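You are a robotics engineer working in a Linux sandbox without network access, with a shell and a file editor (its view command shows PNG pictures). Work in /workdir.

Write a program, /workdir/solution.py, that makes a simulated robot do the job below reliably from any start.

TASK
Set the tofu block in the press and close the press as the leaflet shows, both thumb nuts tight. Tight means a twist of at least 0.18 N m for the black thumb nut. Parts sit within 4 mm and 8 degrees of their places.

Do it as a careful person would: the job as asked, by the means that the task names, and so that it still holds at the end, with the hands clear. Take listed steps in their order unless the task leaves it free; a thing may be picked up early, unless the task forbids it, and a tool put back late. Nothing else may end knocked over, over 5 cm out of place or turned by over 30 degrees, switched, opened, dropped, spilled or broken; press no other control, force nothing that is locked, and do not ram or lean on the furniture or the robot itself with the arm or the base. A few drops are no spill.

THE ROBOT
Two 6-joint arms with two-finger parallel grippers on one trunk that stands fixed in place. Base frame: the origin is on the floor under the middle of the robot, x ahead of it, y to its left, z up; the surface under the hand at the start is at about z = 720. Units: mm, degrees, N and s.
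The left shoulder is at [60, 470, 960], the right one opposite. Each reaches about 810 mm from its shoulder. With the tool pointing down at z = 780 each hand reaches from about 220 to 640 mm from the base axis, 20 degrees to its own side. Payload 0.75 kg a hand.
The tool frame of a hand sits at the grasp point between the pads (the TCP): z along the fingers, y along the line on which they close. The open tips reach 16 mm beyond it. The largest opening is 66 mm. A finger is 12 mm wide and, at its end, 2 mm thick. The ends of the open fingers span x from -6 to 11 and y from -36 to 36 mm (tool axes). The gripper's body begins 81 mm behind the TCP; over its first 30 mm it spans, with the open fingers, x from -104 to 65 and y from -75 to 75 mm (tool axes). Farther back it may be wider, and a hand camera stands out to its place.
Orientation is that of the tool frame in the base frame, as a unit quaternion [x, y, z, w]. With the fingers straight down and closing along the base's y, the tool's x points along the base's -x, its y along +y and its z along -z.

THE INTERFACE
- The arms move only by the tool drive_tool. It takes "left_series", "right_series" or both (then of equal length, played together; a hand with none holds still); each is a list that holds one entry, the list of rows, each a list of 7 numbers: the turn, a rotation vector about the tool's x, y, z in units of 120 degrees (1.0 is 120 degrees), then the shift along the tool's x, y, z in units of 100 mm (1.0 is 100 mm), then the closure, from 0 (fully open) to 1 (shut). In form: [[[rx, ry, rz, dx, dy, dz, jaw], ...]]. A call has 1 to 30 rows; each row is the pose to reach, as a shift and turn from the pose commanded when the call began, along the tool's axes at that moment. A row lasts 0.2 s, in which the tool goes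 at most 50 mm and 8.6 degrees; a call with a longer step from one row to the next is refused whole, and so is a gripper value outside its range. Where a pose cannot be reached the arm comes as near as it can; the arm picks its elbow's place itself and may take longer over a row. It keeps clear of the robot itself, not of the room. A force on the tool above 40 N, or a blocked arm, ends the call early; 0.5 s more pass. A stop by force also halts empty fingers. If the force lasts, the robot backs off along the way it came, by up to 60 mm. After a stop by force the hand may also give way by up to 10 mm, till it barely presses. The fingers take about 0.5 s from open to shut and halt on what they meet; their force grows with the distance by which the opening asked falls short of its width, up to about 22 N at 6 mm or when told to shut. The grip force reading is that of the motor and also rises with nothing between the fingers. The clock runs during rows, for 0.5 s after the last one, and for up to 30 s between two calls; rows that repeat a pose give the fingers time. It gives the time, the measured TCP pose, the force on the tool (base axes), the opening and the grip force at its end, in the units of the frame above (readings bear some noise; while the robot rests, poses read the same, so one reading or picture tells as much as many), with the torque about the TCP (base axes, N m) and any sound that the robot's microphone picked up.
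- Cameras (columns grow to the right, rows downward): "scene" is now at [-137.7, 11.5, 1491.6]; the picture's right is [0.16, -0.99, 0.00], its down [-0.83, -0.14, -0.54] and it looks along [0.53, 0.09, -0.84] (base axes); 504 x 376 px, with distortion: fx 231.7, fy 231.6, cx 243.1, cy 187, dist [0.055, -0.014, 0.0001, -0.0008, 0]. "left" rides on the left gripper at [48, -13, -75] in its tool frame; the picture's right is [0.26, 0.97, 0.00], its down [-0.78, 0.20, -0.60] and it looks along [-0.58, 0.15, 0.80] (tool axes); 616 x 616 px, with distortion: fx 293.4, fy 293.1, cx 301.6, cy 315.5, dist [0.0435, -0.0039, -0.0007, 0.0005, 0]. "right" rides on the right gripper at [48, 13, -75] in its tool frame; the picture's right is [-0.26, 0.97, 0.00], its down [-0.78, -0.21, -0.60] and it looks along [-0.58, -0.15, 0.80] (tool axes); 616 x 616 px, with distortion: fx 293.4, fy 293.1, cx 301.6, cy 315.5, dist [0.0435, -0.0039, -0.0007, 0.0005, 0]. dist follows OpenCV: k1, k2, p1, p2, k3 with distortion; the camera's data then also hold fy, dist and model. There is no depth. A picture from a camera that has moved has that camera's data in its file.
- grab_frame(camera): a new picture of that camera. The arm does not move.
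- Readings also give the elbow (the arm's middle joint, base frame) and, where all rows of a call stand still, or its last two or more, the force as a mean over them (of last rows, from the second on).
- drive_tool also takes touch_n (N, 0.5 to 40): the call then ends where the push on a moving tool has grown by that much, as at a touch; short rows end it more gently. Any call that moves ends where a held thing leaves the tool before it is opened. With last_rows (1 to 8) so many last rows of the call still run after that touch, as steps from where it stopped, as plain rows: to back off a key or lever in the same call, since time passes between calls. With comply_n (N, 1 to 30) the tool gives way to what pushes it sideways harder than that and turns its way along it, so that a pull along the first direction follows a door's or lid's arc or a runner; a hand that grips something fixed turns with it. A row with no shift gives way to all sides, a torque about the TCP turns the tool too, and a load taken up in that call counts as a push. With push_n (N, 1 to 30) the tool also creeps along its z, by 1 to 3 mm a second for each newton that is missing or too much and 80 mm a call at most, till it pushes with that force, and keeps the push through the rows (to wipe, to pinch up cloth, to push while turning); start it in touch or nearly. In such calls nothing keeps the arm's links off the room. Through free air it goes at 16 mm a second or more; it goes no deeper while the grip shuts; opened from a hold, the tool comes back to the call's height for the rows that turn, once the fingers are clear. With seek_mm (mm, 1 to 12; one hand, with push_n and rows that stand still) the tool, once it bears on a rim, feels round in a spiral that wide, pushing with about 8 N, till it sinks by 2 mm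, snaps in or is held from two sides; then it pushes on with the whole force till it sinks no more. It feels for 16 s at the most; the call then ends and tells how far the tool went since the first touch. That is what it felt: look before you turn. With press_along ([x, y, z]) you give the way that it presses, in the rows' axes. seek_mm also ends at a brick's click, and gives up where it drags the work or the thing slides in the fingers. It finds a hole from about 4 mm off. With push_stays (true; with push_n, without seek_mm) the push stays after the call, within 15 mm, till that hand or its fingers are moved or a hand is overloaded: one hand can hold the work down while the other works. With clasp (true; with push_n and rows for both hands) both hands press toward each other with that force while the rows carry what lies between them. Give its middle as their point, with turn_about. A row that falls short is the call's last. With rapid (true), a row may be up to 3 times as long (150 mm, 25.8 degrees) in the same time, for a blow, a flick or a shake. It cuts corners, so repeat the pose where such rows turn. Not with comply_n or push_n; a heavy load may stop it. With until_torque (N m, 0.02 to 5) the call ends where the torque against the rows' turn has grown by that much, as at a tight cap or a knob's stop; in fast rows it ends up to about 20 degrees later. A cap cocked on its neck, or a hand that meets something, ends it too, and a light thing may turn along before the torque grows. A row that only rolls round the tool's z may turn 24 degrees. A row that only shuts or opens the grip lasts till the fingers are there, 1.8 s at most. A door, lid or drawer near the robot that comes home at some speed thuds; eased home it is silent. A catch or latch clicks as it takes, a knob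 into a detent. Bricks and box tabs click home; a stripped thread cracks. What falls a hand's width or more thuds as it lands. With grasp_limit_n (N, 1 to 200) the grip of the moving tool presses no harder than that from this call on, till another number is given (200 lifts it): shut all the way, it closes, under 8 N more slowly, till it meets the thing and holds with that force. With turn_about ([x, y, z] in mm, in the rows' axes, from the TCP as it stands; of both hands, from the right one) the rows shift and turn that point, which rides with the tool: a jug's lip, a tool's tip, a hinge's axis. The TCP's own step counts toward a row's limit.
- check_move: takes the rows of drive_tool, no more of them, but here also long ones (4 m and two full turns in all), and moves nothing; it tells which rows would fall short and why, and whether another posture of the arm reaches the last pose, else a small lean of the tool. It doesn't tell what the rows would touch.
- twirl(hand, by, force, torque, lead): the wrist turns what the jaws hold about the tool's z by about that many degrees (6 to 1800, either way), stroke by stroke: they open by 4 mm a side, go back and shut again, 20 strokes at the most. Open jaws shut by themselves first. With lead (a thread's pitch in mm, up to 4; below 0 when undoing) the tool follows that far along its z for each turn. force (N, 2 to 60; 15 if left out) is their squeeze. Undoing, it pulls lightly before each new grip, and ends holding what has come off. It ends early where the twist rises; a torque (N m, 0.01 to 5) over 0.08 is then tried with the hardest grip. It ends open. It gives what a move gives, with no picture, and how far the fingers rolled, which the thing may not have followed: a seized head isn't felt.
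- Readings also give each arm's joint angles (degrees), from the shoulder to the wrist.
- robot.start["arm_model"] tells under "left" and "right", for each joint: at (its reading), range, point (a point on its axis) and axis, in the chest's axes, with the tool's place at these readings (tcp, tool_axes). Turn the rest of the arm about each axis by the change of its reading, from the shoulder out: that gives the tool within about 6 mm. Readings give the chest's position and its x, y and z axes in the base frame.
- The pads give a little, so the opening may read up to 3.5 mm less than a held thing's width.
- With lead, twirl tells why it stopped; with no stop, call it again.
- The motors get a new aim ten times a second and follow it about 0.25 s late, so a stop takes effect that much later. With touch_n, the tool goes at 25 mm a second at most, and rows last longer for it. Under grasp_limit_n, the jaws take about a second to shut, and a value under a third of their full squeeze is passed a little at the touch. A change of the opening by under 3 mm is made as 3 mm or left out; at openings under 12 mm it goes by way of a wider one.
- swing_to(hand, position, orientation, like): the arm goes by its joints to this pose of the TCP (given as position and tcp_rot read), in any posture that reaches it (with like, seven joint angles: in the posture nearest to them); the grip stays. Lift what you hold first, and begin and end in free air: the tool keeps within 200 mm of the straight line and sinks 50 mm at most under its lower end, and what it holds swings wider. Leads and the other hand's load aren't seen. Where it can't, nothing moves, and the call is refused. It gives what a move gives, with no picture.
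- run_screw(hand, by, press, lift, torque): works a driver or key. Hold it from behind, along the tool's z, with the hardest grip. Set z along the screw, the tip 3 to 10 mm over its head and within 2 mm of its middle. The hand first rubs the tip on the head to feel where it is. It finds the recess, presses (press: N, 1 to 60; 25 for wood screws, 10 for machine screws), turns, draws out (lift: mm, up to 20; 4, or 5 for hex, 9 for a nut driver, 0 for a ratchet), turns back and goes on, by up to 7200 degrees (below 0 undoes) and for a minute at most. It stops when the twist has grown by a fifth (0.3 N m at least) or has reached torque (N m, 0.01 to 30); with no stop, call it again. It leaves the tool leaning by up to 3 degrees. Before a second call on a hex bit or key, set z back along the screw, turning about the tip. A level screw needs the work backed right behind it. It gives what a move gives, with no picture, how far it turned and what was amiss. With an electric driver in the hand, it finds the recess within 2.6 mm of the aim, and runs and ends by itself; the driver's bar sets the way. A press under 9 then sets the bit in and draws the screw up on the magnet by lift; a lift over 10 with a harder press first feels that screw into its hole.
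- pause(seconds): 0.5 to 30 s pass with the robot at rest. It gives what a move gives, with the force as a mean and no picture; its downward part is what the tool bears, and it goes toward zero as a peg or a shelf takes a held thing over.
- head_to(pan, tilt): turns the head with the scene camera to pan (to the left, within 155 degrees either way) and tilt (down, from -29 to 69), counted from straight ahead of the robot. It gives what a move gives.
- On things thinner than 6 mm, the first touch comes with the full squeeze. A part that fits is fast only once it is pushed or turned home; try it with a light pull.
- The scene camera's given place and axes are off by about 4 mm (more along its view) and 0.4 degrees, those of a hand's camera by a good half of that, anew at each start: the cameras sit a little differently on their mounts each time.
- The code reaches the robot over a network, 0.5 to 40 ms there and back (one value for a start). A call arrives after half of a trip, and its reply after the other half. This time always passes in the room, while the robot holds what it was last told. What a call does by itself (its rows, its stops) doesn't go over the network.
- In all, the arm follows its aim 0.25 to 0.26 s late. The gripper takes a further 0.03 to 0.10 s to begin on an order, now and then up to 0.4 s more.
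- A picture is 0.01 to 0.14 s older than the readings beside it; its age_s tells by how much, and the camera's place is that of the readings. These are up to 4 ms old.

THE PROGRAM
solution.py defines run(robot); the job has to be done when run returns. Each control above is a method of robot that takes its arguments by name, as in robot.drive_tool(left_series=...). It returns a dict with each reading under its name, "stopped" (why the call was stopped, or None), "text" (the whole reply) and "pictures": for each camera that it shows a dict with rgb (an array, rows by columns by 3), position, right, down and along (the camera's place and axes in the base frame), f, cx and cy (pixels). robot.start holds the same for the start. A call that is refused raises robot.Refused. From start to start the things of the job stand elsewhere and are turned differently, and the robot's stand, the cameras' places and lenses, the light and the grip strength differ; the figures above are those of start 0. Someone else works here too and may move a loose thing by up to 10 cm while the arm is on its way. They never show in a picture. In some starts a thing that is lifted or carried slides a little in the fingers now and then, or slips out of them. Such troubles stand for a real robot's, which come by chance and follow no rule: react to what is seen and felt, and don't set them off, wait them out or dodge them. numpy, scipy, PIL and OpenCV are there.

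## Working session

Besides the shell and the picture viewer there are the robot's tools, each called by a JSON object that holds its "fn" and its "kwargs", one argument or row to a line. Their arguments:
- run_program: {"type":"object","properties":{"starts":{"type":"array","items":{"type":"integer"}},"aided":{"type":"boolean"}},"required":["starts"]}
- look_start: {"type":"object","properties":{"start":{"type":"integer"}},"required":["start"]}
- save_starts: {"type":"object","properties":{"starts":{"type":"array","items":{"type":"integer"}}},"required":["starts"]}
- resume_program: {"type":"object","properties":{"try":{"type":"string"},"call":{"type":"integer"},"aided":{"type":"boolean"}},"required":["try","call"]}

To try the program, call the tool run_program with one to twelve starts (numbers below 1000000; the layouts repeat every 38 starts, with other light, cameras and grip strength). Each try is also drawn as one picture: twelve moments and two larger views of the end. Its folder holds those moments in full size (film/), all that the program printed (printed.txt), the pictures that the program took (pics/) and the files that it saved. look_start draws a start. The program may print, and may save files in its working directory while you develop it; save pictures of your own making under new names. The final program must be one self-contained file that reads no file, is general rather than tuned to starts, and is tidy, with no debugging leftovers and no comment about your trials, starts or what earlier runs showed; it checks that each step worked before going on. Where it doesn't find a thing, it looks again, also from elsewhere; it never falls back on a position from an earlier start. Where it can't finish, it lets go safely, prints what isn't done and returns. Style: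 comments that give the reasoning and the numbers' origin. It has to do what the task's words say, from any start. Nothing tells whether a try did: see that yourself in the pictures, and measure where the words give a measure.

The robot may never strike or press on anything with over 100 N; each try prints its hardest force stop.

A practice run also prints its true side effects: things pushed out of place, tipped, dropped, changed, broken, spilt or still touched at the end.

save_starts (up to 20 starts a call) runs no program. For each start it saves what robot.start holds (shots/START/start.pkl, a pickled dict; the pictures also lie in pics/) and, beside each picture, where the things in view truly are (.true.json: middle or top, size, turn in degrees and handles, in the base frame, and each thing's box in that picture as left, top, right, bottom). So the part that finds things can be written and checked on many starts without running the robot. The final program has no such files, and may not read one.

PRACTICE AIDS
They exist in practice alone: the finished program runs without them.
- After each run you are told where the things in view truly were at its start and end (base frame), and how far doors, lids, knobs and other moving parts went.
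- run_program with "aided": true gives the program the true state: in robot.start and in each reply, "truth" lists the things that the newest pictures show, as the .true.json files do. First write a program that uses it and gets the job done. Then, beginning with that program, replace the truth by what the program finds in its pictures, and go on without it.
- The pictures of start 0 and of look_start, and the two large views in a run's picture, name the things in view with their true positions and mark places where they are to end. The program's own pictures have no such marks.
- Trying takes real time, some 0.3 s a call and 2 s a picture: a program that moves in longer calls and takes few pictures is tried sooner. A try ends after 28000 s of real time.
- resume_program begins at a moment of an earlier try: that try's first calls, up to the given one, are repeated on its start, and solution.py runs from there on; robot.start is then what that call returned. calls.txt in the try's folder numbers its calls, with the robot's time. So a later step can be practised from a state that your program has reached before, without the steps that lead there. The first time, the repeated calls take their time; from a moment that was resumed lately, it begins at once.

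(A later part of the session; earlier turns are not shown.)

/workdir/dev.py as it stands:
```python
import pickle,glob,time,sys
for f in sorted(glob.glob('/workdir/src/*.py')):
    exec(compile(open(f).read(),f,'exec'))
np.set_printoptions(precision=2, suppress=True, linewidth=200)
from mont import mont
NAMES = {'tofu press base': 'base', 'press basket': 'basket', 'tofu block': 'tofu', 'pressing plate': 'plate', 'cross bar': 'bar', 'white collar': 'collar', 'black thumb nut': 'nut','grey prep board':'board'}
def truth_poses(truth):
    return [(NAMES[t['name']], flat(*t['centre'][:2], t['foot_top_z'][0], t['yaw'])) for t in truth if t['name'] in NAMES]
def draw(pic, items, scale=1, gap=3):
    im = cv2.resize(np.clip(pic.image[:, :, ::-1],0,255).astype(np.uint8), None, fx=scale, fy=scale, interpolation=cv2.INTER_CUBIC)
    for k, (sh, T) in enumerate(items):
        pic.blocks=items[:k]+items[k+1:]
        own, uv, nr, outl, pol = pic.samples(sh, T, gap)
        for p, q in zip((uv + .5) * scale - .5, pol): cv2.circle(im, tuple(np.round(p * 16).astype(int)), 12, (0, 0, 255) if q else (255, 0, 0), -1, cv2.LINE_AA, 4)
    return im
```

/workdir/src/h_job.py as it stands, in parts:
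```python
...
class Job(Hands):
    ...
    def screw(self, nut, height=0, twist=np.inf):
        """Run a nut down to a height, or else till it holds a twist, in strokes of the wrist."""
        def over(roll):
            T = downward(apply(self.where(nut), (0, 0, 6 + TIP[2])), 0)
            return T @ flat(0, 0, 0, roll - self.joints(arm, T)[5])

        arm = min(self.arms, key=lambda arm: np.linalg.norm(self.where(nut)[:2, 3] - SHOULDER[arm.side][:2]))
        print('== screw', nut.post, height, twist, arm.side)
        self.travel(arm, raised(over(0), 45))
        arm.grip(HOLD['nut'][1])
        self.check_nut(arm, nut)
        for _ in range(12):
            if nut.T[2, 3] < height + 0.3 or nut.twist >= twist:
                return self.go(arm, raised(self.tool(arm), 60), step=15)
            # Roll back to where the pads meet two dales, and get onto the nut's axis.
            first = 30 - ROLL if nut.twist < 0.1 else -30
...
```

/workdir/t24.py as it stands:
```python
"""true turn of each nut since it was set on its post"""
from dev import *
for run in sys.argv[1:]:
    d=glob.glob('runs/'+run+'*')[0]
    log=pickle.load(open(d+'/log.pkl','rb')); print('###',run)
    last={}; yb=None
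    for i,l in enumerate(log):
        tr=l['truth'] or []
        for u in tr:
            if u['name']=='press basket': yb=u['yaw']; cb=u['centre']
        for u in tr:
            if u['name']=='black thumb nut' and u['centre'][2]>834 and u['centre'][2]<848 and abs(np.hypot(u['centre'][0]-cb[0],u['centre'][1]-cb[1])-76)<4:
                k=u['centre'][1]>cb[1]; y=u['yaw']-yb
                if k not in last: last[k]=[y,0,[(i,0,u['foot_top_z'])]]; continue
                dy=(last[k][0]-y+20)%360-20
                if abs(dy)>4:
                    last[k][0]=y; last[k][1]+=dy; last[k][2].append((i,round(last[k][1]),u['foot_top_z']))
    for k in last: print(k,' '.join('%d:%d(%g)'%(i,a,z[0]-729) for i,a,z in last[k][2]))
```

```bash
cd /workdir && for r in 0 3 7 13 15 26; do echo "#### $r"; awk '/== screw/{f=1} f' runs/028_start$r/out.txt | grep -E 'screw|twist|   nut|STOP|SETB|off' | sed 's/   twist \([0-9]*\) \([-0-9.]*\) \([-0-9.]*\) \([-0-9.]*\) \([0-9.]*\)/\1:\2(\3,\5)/; s/   nut \[ *\([-0-9.]*\) *\([-0-9.]*\) *\([-0-9.]*\).*\] \[.* \([-0-9.]*\) *\]/\n z\3 b\4/; s/   off .*\] /o/; s/== screw/\n==/' | tr '\n' '~' | sed 's/~~/\n/g; s/~/ /g' | cut -c1-700; echo; done; python3 t24.py 028_start0 028_start3 028_start26
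```

```text
#### 0
 == 1 98.5 inf left
 z104.2 b90.3 o30.7
 z103.1 b90.3 o30.7
 z102.1 b90.2 o30.7
 z101.1 b90.2 o30.7
 z99.9 b90.1 o30.7
 z98.8 b90.
== -1 98.5 inf right
 z104.5 b89.9 o30.7
 z103.1 b90.3 o30.7
 z102.1 b90.3 o30.7
 z101. b90.5 o30.7
 z99.9 b90.8 o30.4
 z98.8 b90.5 o30.7
 z98.6 b90.9
== -1 0 0.13 right
 z98.7 b90.9 o30.7 4:0.05(0.08,30.7) 24:0.08(0.17,30.7) 9:0.04(0.26,30.7) 24:0.01(0.45,30.7) 24:0.03(0.22,30.7) 24:0.08(0.68,30.7) 24:0.06(0.57,30.7) 24:0.04(0.56,30.7) 24:0.04(0.44,30.7) 24:0.04(0.46,30.7) 24:-0.01(0.54,30.7) 24:0.08(0.42,30.7) 9:0.05(0.24,30.7)
 z97.8 b90.9 o30.7 4:0.07(-0.08,30.7) 24:0.04(0.36,30.7) 24:0.08(0.9,30.7) 24:0.06(0.79,30.7) 24:0.02(0.08,30.7) 24:0.06(0.5,30.7) 24:0.06(0.5,30.7) 24:0.01(0.42,30.7) 24:0.07(0.69,30.7) 24:0.03(0.6,30.7) 24:0.02(0.6,30.7) 24:0.05(0.6,30.7) 24:0.02(0.79,30.7)
 z96.8 b91.5 o30.7 4:0.02(0.29,30.7) 24:0.01(0.2,30.7) 24:0.02(0.61,30.7) 24:0.06(0.26,30.7) 24:0.02(0.48,30.7) 24:0.05(0.49,30.7) 24:0.03(0.44,30.7) 24:0.04(0.38,30.7) 24:0.09(0.37,30.7) 8:0.08(0.18,30.7) 24:0.41(1.62,33.6) 4:0.16(0.9,33.0)
 z96.6 b89.6
== 1 0 0.3 left
 z99.3 b89.7 o30.7 4:-0.08(0.79,30.7) 24:0.0(1.72,33.3) 24:0.24(1.41,28.2) 10:0.21(0.74,27.2) 13:0.14(0.56,9.0)    [489] drive_tool STOPPED: stopped in row 4 (left hand): the held thing left the tool; the commanded pose is now the measured one == SETBACK the left arm was stopped in row 4 (left hand): the held thing left the tool; the commanded pose is now the measured one
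== 1 0 0.3 left == SETBACK the nut is not where it was
== 1 0 0.3 left
 z99.1 b82.9 o30.7 4:0.06(0.86,30.7) 24:0.41(2.17,33.9) 4:0.22(0.73,33.9)
 z98.8 b82.8 o30.7 4:0.4(1.64,30.4)
 z98.7 b82.8
== -1 0 0.3 right
 z96.7 b82.7 o30.7 4:0.51(2.01,31.0)
 z96.2 b82.4 

#### 3
 == -1 98.5 inf right
 z104.1 b89.9 o30.4
 z102.7 b o30.4
 z101.9 b90.4 o30.4
 z100.7 b90.3 o30.4
 z99.7 b90.9 o30.4
 z98.4 b90.6
== 1 98.5 inf left
 z104.3 b90.6 o30.4
 z103. b91.6 o30.4
 z102. b91.5 o30.4
 z100.8 b91.4 o30.4
 z99.8 b91.5 o30.4
 z98.7 b91.7
== 1 0 0.13 left
 z98.8 b91.5 o30.4 4:0.05(0.17,30.4) 24:0.07(0.5,30.4) 24:0.05(0.57,30.4) 24:0.05(0.59,30.4) 24:0.04(0.42,30.4) 24:0.05(0.64,30.4) 24:0.02(0.69,30.4) 24:0.0(0.62,30.4) 24:0.09(0.59,30.4) 8:0.04(0.35,30.4) 24:0.08(0.61,30.4) 24:0.04(0.8,30.4) 24:0.04(0.49,30.4) 24:0.03(0.78,30.4)
 z97.8 b92.7 o30.4 4:0.03(0.25,30.4) 24:0.05(0.69,30.0) 24:0.07(0.49,30.0) 24:0.05(0.67,30.0) 24:0.04(0.48,30.0) 24:0.03(0.78,30.0) 24:0.03(0.76,30.0) 24:0.06(0.57,30.0) 24:0.05(0.56,30.0) 24:0.01(0.56,30.0) 24:0.05(0.62,30.0) 24:0.02(0.76,30.0) 24:0.03(0.58,30.0)
 z96.6 b91.7 o30.4 4:0.02(0.41,30.0) 24:0.06(0.68,30.0) 24:0.07(0.81,30.0) 24:0.04(0.65,30.0) 24:0.03(0.71,30.0) 24:0.04(0.79,30.0) 24:0.05(0.51,30.0) 24:0.07(0.35,30.0) 24:0.06(0.42,30.0) 24:0.06(0.74,30.0) 24:0.07(0.84,30.0) 24:0.3(1.84,32.7) 4:0.22(1.39,32.7)
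 z96.2 b93.6
== -1 0 0.3 right == SETBACK the nut is not where it was
== -1 0 0.3 right
 z98.9 b80.1 o30.4 4:0.37(1.87,30.4)
 z98.7 b78.2
== 1 0 0.3 left
 z96.3 b79.5 o30.8 4:0.65(2.7,30.8)
 z96.3 b79.3 

#### 7
 == -1 98.5 inf right
 z103.6 b88.5 o30.1
 z102.2 b88.5 o30.4
 z101.2 b88.6 o30.4
 z100.1 b88.6 o30.4
 z99.1 b88.6 o30.4
 z98.7 b88.6
== 1 98.5 inf left
 z104.1 b88.7 o30.1
 z102.8 b88.5 o30.4
 z101.8 b88.5 o30.1
 z100.8 b88.5 o30.1
 z99.6 b88.5 o30.4
 z98.6 b88.4
== 1 0 0.13 left
 z98.7 b88.4 o30.1 4:0.08(0.28,30.1) 24:0.05(0.58,30.1) 24:0.07(0.71,30.1) 24:0.06(0.62,30.1) 24:0.06(0.56,30.1) 24:0.05(0.5,30.1) 24:0.08(0.67,30.1) 24:0.05(0.32,30.1) 24:0.02(0.86,30.1) 24:0.01(0.69,30.1) 24:0.01(0.49,30.1) 24:-0.02(0.69,30.1) 24:0.04(0.57,30.1)
 z97.5 b88.5 o30.1 4:0.0(0.31,30.1) 24:0.06(0.55,30.1) 24:0.02(0.5,30.1) 24:0.05(0.63,30.1) 24:0.09(0.41,30.1) 8:0.04(0.21,30.1) 24:0.06(0.55,30.1) 24:0.03(0.52,30.1) 24:0.04(0.42,30.1) 24:0.06(0.62,30.1) 24:0.07(0.63,30.1) 24:0.07(0.54,30.1) 24:0.04(0.43,30.1) 24:0.04(0.53,30.1)
 z96.6 b88.3 o30.1 4:0.04(0.18,30.1) 24:0.06(0.5,30.1) 24:0.03(0.59,30.1) 24:0.05(0.48,30.1) 24:0.01(0.59,30.1) 24:0.01(0.4,30.1) 24:0.04(0.62,30.1) 24:0.02(0.48,30.1) 24:0.04(0.77,30.1) 24:0.04(0.65,30.1) 24:0.04(0.49,30.1) 24:0.05(0.7,30.1) 24:0.03(0.61,30.1)
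 z95.8 b88.3 o30.1 4:0.49(2.2,30.1)
 z95.8 b87.4
== -1 0 0.3 right
 z98.9 b87.4 o30.4 4:0.46(1.94,30.4)
 z98.9 b87.4 

#### 13
 == -1 98.5 inf left
 z104.2 b89.5 o30.6
 z102.9 b89.5 o30.5
 z101.9 b89.4 o30.6
 z100.9 b89.5 o30.2
 z99.8 b89.4 o30.2
 z98.7 b89.5
== 1 98.5 inf left
 z104.2 b89.6 o30.6
 z102.8 b89.5 o30.4
 z101.7 b89.6 o30.6
 z100.7 b89.6 o30.6
 z99.5 b89.4 o30.6
 z98.4 b89.4
== 1 0 0.13 left
 z98.6 b89.4 o30.6 4:0.07(0.29,30.6) 24:0.07(0.68,30.6) 24:0.07(0.43,30.6) 24:0.04(0.6,30.6) 24:0.07(0.91,30.6) 24:0.1(0.68,30.6) 7:0.07(0.76,30.6) 24:0.04(0.74,30.6) 24:0.04(0.88,30.6) 24:0.06(0.79,30.6) 24:0.04(0.66,30.6) 24:0.04(0.56,30.6)
 z97.5 b89.4 o30.6 4:0.04(0.35,30.6) 24:0.03(0.79,30.6) 24:0.04(0.45,30.6) 24:0.02(0.28,30.6) 24:0.04(0.4,30.6) 24:0.02(0.13,30.6) 24:0.02(0.2,30.6) 24:0.02(0.17,30.6) 24:0.01(0.48,30.6) 24:-0.0(0.48,30.6) 24:0.06(0.8,30.6) 24:0.06(0.69,30.6) 24:0.04(0.63,30.6)
 z96.5 b89.4 o30.5 4:0.03(0.5,30.5) 24:0.01(0.68,30.5) 24:0.0(0.61,30.5) 24:0.07(0.48,30.5) 24:0.05(0.77,30.5) 24:0.01(0.38,30.5) 24:0.02(0.49,30.5) 24:0.04(0.46,30.5) 24:0.06(0.67,30.5) 24:0.03(0.64,30.5) 24:0.02(0.45,30.5)
 z95.9 b89.4 o30.6 4:0.48(2.11,30.6)
 z95.9 b89.3
== -1 0 0.3 left
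 z99.2 b89.2 o30.6 4:0.14(0.7,30.6) 20:0.23(1.35,30.6) 11:0.21(1.32,30.6) 13:0.22(0.97,30.6) 12:0.36(1.79,30.6)
 z98.8 b89.1 

#### 15
 == 1 98.5 inf left
 z104.3 b89.3 o30.4
 z103.1 b89.3 o30.4
 z101.9 b88.9 o30.4
 z101.1 b88.8 o30.4
 z100. b88.7 o30.4
 z98.9 b88.5 o30.4
 z98.5 b88.3
== -1 98.5 inf left
 z104.3 b88.3 o30.4
 z103.1 b88.3 o30.4
 z102.2 b88.3 o30.1
 z101.2 b88.3 o30.4
 z100. b88.3 o30.4
 z99. b88.8 o30.4
 z98.4 b88.8
== -1 0 0.13 left
 z98.5 b88.8 o30.4 4:0.05(0.37,30.4) 24:0.04(0.76,30.4) 24:0.06(0.64,30.4) 24:0.05(0.8,30.4) 24:0.0(0.61,30.4) 24:0.03(0.7,30.4) 24:0.05(0.69,30.4) 24:0.01(0.77,30.4) 24:0.05(0.57,30.4) 24:0.05(0.7,30.4) 24:-0.02(0.49,30.4) 24:0.01(0.91,30.4)
 z97.4 b88.9 o30.4 4:0.05(0.58,30.4) 24:0.06(0.8,30.4) 24:0.03(0.51,30.4) 24:0.06(0.8,30.4) 24:0.05(0.32,30.4) 24:0.07(0.68,30.4) 24:0.03(0.7,30.4) 24:0.04(0.92,30.4) 24:0.06(0.59,30.4) 24:0.1(1.02,30.4) 7:0.12(0.6,30.4) 5:0.1(0.58,30.4) 7:0.12(0.96,30.4) 5:0.17(0.97,30.4)
 z96.9 b88.9
== 1 0 0.3 left
 z98.9 b o30.4 4:0.02(0.61,30.4) 24:0.07(1.02,30.4) 24:0.07(1.09,30.4) 24:0.07(0.82,30.4) 24:0.22(1.4,30.4) 12:0.13(0.85,30.4) 20:0.17(0.65,30.4) 17:0.24(0.93,30.4)
 z98.1 b88.7 o30.4 4:0.23(1.3,30.4) 11:0.23(1.01,30.4) 11:0.3(1.6,30.4)
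 z98.1 b88.8
== -1 0 0.3 left
 z97. b88.7 o30.4 4:0.62(2.48,30.7)
 z96.8 b87.6 

#### 26
 == 1 98.5 inf left
 z104.2 b88.3 o30.3
 z103.3 b88.3 o30.3
 z102.2 b88.3 o30.3
 z101.1 b88.1 o30.3
 z99.9 b88.2 o30.3
 z98.9 b88.1 o30.3
 z98.5 b88.1
== -1 98.5 inf left
 z104.4 b88.2 o30.3
 z103.1 b88.2 o30.3
 z102.1 b88.5 o30.0
 z101.3 b88.5 o30.3
 z100.4 b88.5 o30.3
 z99.2 b88.6 o30.3
 z98.6 b88.6
== -1 0 0.13 left
 z98.5 b88.5 o30.3 4:0.02(0.27,30.3) 24:0.03(0.56,30.3) 24:0.04(0.44,30.3) 24:0.04(0.53,30.3) 24:0.05(0.33,30.3) 24:0.01(0.05,30.3) 24:0.02(0.36,30.3) 24:0.01(0.2,30.3) 24:0.06(0.45,30.3) 24:0.04(0.53,30.3) 24:0.04(0.24,30.3) 24:0.01(0.44,30.3)
 z97.3 b88.5 o30.0 4:0.03(0.42,30.0) 24:-0.0(0.65,30.0) 24:0.02(0.54,30.0) 24:-0.0(0.33,30.0) 24:0.06(0.47,30.0) 24:0.04(0.54,30.0) 24:0.05(0.56,30.0) 24:0.08(0.41,30.0) 24:0.04(0.67,30.0) 24:0.03(0.63,30.0) 24:-0.01(0.63,30.0)
 z96.3 b88.4 o30.7 4:0.48(1.55,30.7)
 z96.5 b88.3
== 1 0 0.3 left
 z98.9 b88.2 o30.3 4:0.2(0.37,30.7) 14:0.17(0.78,30.7) 17:0.28(1.07,30.7) 6:0.29(1.44,30.7) 5:0.34(1.37,30.7)
 z98.4 b 

### 028_start0
False 89:0(105) 90:155(105) 105:456(104) 106:757(103) 107:1057(102) 108:1357(101) 109:1657(100) 110:1745(99) 112:2007(98) 113:2299(97) 114:2503(96)
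True 96:0(105) 97:157(105) 99:457(104) 100:756(103) 101:1057(102) 102:1357(101) 103:1657(100) 116:1664(99) 120:1675(99)
### 028_start3
False 77:0(105) 78:156(105) 95:457(104) 96:757(103) 97:1057(102) 98:1357(101) 99:1658(99) 118:1652(99)
True 92:0(105) 93:157(105) 101:459(104) 102:760(103) 103:1059(102) 104:1359(101) 105:1659(99) 107:1959(98) 108:2249(97) 109:2491(97)
### 028_start26
True 95:0(105) 96:152(105) 113:452(104) 114:752(103) 115:1052(102) 116:1352(101) 117:1652(100) 118:1768(99) 131:1810(99)
False 110:0(105) 111:164(105) 120:464(104) 121:764(103) 122:1064(102) 123:1364(101) 124:1664(99) 125:1853(99) 127:2122(98) 128:2366(97)
```

```bash
cd /workdir; wc -l src/*.py; cat mk.sh; cat src/a_geo.py src/b_arm.py
```

```text
   82 src/a_geo.py
  173 src/b_arm.py
  251 src/c_shapes.py
  196 src/d_see.py
  359 src/e_world.py
  182 src/f_plan.py
  204 src/g_move.py
  272 src/h_job.py
 1719 total
#!/bin/bash
# mk.sh [extra files]: build solution.py
cat src/*.py "$@" > solution.py && python3 -c "compile(open('solution.py').read(),'s','exec')"
from collections import Counter, namedtuple
from contextlib import suppress
from functools import cache, cached_property, partial

import cv2
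import numpy as np
from scipy.spatial import ConvexHull
from scipy.spatial.transform import Rotation


# ---------------------------------------------------------------- rigid poses (4 x 4, mm)

def turn(axis, degrees):
    """Rotation matrix about 'x', 'y' or 'z'."""
    c, s = np.cos(np.radians(degrees)), np.sin(np.radians(degrees))
    return np.array({'x': ((1, 0, 0), (0, c, -s), (0, s, c)), 'y': ((c, 0, s), (0, 1, 0), (-s, 0, c)),
                     'z': ((c, -s, 0), (s, c, 0), (0, 0, 1))}[axis])


def unit(v):
    v = np.asarray(v, float)
    return v / np.maximum(np.linalg.norm(v, axis=-1, keepdims=True), 1e-12)


def pose(p=(0, 0, 0), R=None):
    T = np.eye(4)
    T[:3, 3] = p
    if R is not None:
        T[:3, :3] = R
    return T


def flat(x, y, z, yaw):
    """Pose of a thing that stands level."""
    return pose((x, y, z), turn('z', yaw))


def inv(T):
    return pose(-T[:3, :3].T @ T[:3, 3], T[:3, :3].T)


def apply(T, points):
    return np.asarray(points, float) @ T[:3, :3].T + T[:3, 3]


def rotvec(R):
    return Rotation.from_matrix(R[:3, :3]).as_rotvec(degrees=True)


def from_six(v):
    """Pose from a shift (mm) and a rotation vector (degrees)."""
    return pose(v[:3], cv2.Rodrigues(np.radians(v[3:]))[0])


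def to_six(T):
    return np.r_[T[:3, 3], rotvec(T)]


def yaw_of(T):
    return np.degrees(np.arctan2(T[1, 0], T[0, 0]))


def tilt_of(T):
    return np.degrees(np.arccos(np.clip(T[2, 2], -1, 1)))


def wrap(degrees, period=360.0):
    return (degrees + period / 2) % period - period / 2


def slopes(f, x, h=0.01):
    """Jacobian of f at x."""
    y = f(x)
    return np.array([f(x + h * e) - y for e in np.eye(len(x))]).T / h


def grid(*axes):
    return np.stack(np.meshgrid(*axes, indexing='ij'), -1).reshape(-1, len(axes))


def span(half, step):
    return np.arange(-int(half / step), int(half / step) + 1) * float(step)


# ---------------------------------------------------------------- the arms

# Link lengths as robot.start["arm_model"] gives them.
SHOULDER = {'left': np.array([60.0, 470, 960]), 'right': np.array([60.0, -470, 960])}
UPPER_ARM, FOREARM, HAND = np.array([59.55, 0, 300]), 300.0, 199.8
DOWN = np.diag([-1.0, 1, -1])


def forward(side, q):
    """Tool pose for the joints waist, shoulder, elbow, forearm roll, wrist pitch, wrist roll."""
    upper = turn('z', q[0]) @ turn('y', q[1])
    fore = upper @ turn('y', q[2])
    R = fore @ turn('z', q[3]) @ turn('y', q[4]) @ turn('z', q[5])
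    return pose(SHOULDER[side] + upper @ UPPER_ARM + fore[:, 2] * FOREARM + R[:, 2] * HAND, R)


def stretch(side, T):
    """Distance from the shoulder to the wrist; the straight arm has 605.8."""
    return np.linalg.norm(T[:3, 3] - T[:3, 2] * HAND - SHOULDER[side])


def backward(side, T, roll=0.0):
    """Joints for a tool pose, elbow up, with the wrist roll nearest to the given one."""
    w = T[:3, 3] - T[:3, 2] * HAND - SHOULDER[side]
    a, b = np.linalg.norm(UPPER_ARM), FOREARM
    crook = np.degrees(np.arctan2(UPPER_ARM[0], UPPER_ARM[2]))
    bend = np.arccos(np.clip((w @ w - a * a - b * b) / (2 * a * b), -1, 0.995))
    waist = np.degrees(np.arctan2(w[1], w[0]))
    shoulder = np.degrees(np.arctan2(np.hypot(w[0], w[1]), w[2])
                          - np.arctan2(b * np.sin(bend), a + b * np.cos(bend))) - crook
    elbow = np.degrees(bend) + crook
    M = (turn('z', waist) @ turn('y', shoulder + elbow)).T @ T[:3, :3]
    return np.array([waist, shoulder, elbow, np.degrees(np.arctan2(M[1, 2], M[0, 2])), tilt_of(M),
                     roll + wrap(np.degrees(np.arctan2(M[2, 1], -M[2, 0])) - roll)])


def within_reach(side, T, reach):
    """The pose, leaning outward about the TCP as far as it must to keep the wrist that near."""
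    for _ in range(60):
        if stretch(side, T) <= reach:
            break
        axis = unit(np.cross(T[:3, 2], T[:3, 3] - SHOULDER[side]))
        T = pose(T[:3, 3], from_six(np.r_[0, 0, 0, axis * (0.1 + (stretch(side, T) - reach) / 4)])[:3, :3] @ T[:3, :3])
    return T


def downward(p, yaw, lean=(0, 0)):
    """Tool pose with the fingers down. At yaw 0 they close along y and the camera looks along x;
    lean is the way (x, y, in degrees) in which the fingers then tip."""
    return pose(p, from_six([0, 0, 0, lean[1], -lean[0], 0])[:3, :3] @ turn('z', yaw) @ DOWN)


def gravity(q):
    """Torque of the arm's weight on each joint, as a share of its greatest."""
    fore = turn('y', q[1] + q[2])
    hand = fore @ turn('z', q[3]) @ turn('y', q[4])
    wrist = np.cross(hand[:, 2], [0, 0, -1])
    elbow = 0.83 * fore[0, 2] + 0.17 * wrist[1]
    return np.array([0, 0.6 * np.sin(np.radians(q[1] + 11)) + 0.4 * elbow, elbow, wrist @ fore[:, 2], wrist @ hand[:, 1], 0])


def trail(q, way):
    """Reading minus command of each joint while it rises (way 1) or falls (-1); at 0, the middle of
    the band in which friction holds it. Fitted to the joint readings of slow moves in free air."""
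    load = gravity(q)[1]
    sag = np.array([0, 0.14 + 1.84 * load, 0.41, 0, 0, 0])
    friction = np.array([0.14, 0.46 + 0.96 * load, 0.44, 0.14, 0.26, 0.22])
    return sag - way * friction


class Setback(Exception):
    """A step has gone wrong in a way that another try may mend."""


class Arm:
    """One arm, as its motors know it.

    Each joint is a soft spring with dry friction. The commands lead by what it trails, joint by
    joint, so that the tool goes straight also where joints reverse. A joint that is to stay is
    commanded to the middle of its band; at the band's edge it would creep on with every call.
    """

    def __init__(self, robot, side):
        self.robot, self.side, self.mirror = robot, side, -1 if side == 'left' else 1
        self.take(robot.start)
        self.aim, self.jaw = self.q.copy(), 0.0
        self.held = np.zeros(6, bool)                       # the joints that are commanded to the middle of their bands
        self.lost = False                                   # a load has left the fingers

    def take(self, reply):
        """Keep a reply. Joint angles and pose are both rounded, so the two are merged."""
        T = pose(reply[self.side + '_position'], Rotation.from_quat(reply[self.side + '_tcp_rot']).as_matrix())
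        read = np.array(reply[self.side + '_joint angles'])[[0, 1, 3, 4, 5, 6]] * [self.mirror, 1, 1, self.mirror, 1, self.mirror]

        def misfit(q):
            return np.r_[to_six(inv(T) @ forward(self.side, q)) / ([0.1] * 3 + [0.06] * 3), (q - read) / 0.05]

        self.q = read - np.linalg.lstsq(slopes(misfit, read), misfit(read), rcond=None)[0]
        self.opening, self.squeeze = reply[self.side + '_opening'], reply[self.side + '_grip_force']
        self.push = reply[self.side + '_force'][2]
        self.twist = -T[:3, 2] @ reply[self.side + '_moment']       # against a clockwise roll

    def swing(self, q):
        """Go there by the joints. Unlike rows, this names the command itself, which is then known."""
        aim = q - trail(q, 0)
        T = forward(self.side, aim)
        like = np.insert(aim * [self.mirror, 1, 1, self.mirror, 1, self.mirror], 2, 0)
        self.take(self.robot.swing_to(hand=self.side, position=T[:3, 3].tolist(), like=like.tolist(),
                                      orientation=Rotation.from_matrix(T[:3, :3]).as_quat().tolist()))
        self.aim, self.held = aim, np.ones(6, bool)

    def drive(self, rows, **options):
        """Play rows. Returns why they were stopped, or None."""
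        reply = self.robot.drive_tool(**{self.side + '_series': [rows]}, **options)
        self.take(reply)
        if reply['stopped']:                                # the robot has dropped the command that it had
            self.swing(self.q)
        return reply['stopped']

    def send(self, aims, **options):
        """Play joint commands as rows, with further rows between those that lie too far apart."""
        path, last = [], self.aim
        for q in aims:
            step = to_six(inv(forward(self.side, last)) @ forward(self.side, q))
            n = int(max(np.linalg.norm(step[:3]) / 46, np.linalg.norm(step[3:]) / (8 if np.any((q - last)[:5]) else 23))) + 1
            path += [last + (q - last) * (k + 1) / n for k in range(n)]
            last = q
        for first in range(0, len(path), 20):
            part, origin = path[first:first + 20], inv(forward(self.side, self.aim))
            steps = [to_six(origin @ forward(self.side, q)) for q in part]
            stop = self.drive([[*(s[3:] / 120).tolist(), *(s[:3] / 100).tolist(), self.jaw] for s in steps], **options)
            if stop:
                self.lost |= 'left the tool' in stop
                raise Setback('the %s arm was %s' % (self.side, stop))
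            self.aim = part[-1].copy()

    def follow(self, path):
        """Bring the joint readings along a path."""
        at, way, aims = self.q, np.zeros(6), []
        for q in path:
            moves = np.abs(q - at) > [0.04, 0.04, 0.12, 0.03, 0.03, 0.03]
            at, way = np.where(moves, q, at), np.where(moves, np.sign(q - at), way)
            aims.append(np.where(self.held & (way == 0), self.aim, at - trail(at, way)))
        self.held = way == 0
        self.send(aims + aims[-1:])

    def line(self, start, q, step):
        """Path between two sets of joints on which the TCP goes straight."""
        a, b = forward(self.side, start), forward(self.side, q)
        n = int(max(np.linalg.norm(b[:3, 3] - a[:3, 3]) / step, np.abs(q - start).max() / 7)) + 1
        path = []
        for f in np.arange(1, n) / n:
            between = start + f * (q - start)
            T = pose(a[:3, 3] + f * (b[:3, 3] - a[:3, 3]), forward(self.side, between)[:3, :3])
            path.append(backward(self.side, within_reach(self.side, T, 602), between[5]))
        return path + [q]

    def roll(self, degrees, step=22.0, rest=0, **options):
        """Turn the last joint alone, and rest for some rows. Above 0 is clockwise from behind the hand."""
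        turns = np.r_[np.linspace(0, degrees, 2 + int(abs(degrees) / step))[1:], [degrees] * rest]
        self.send([self.aim + [0, 0, 0, 0, 0, a] for a in turns], **options)

    def grip(self, opening, force=200, slowly=False):
        """Bring the fingers to that opening (mm), pressing with at most that force."""
        for _ in range(3):                                  # a thing that shifts between closing pads stops the call
            ramp = np.linspace(self.opening, opening, 2 + slowly * int(abs(self.opening - opening) / 3.5))[1:]
            rows = [[0] * 6 + [float(np.clip(1 - width / 66, 0, 1))] for width in [*ramp, opening]]
            self.jaw = rows[-1][-1]
            if not self.drive(rows, grasp_limit_n=force):
                return
        raise Setback('the %s fingers do not get to their opening' % self.side)
```

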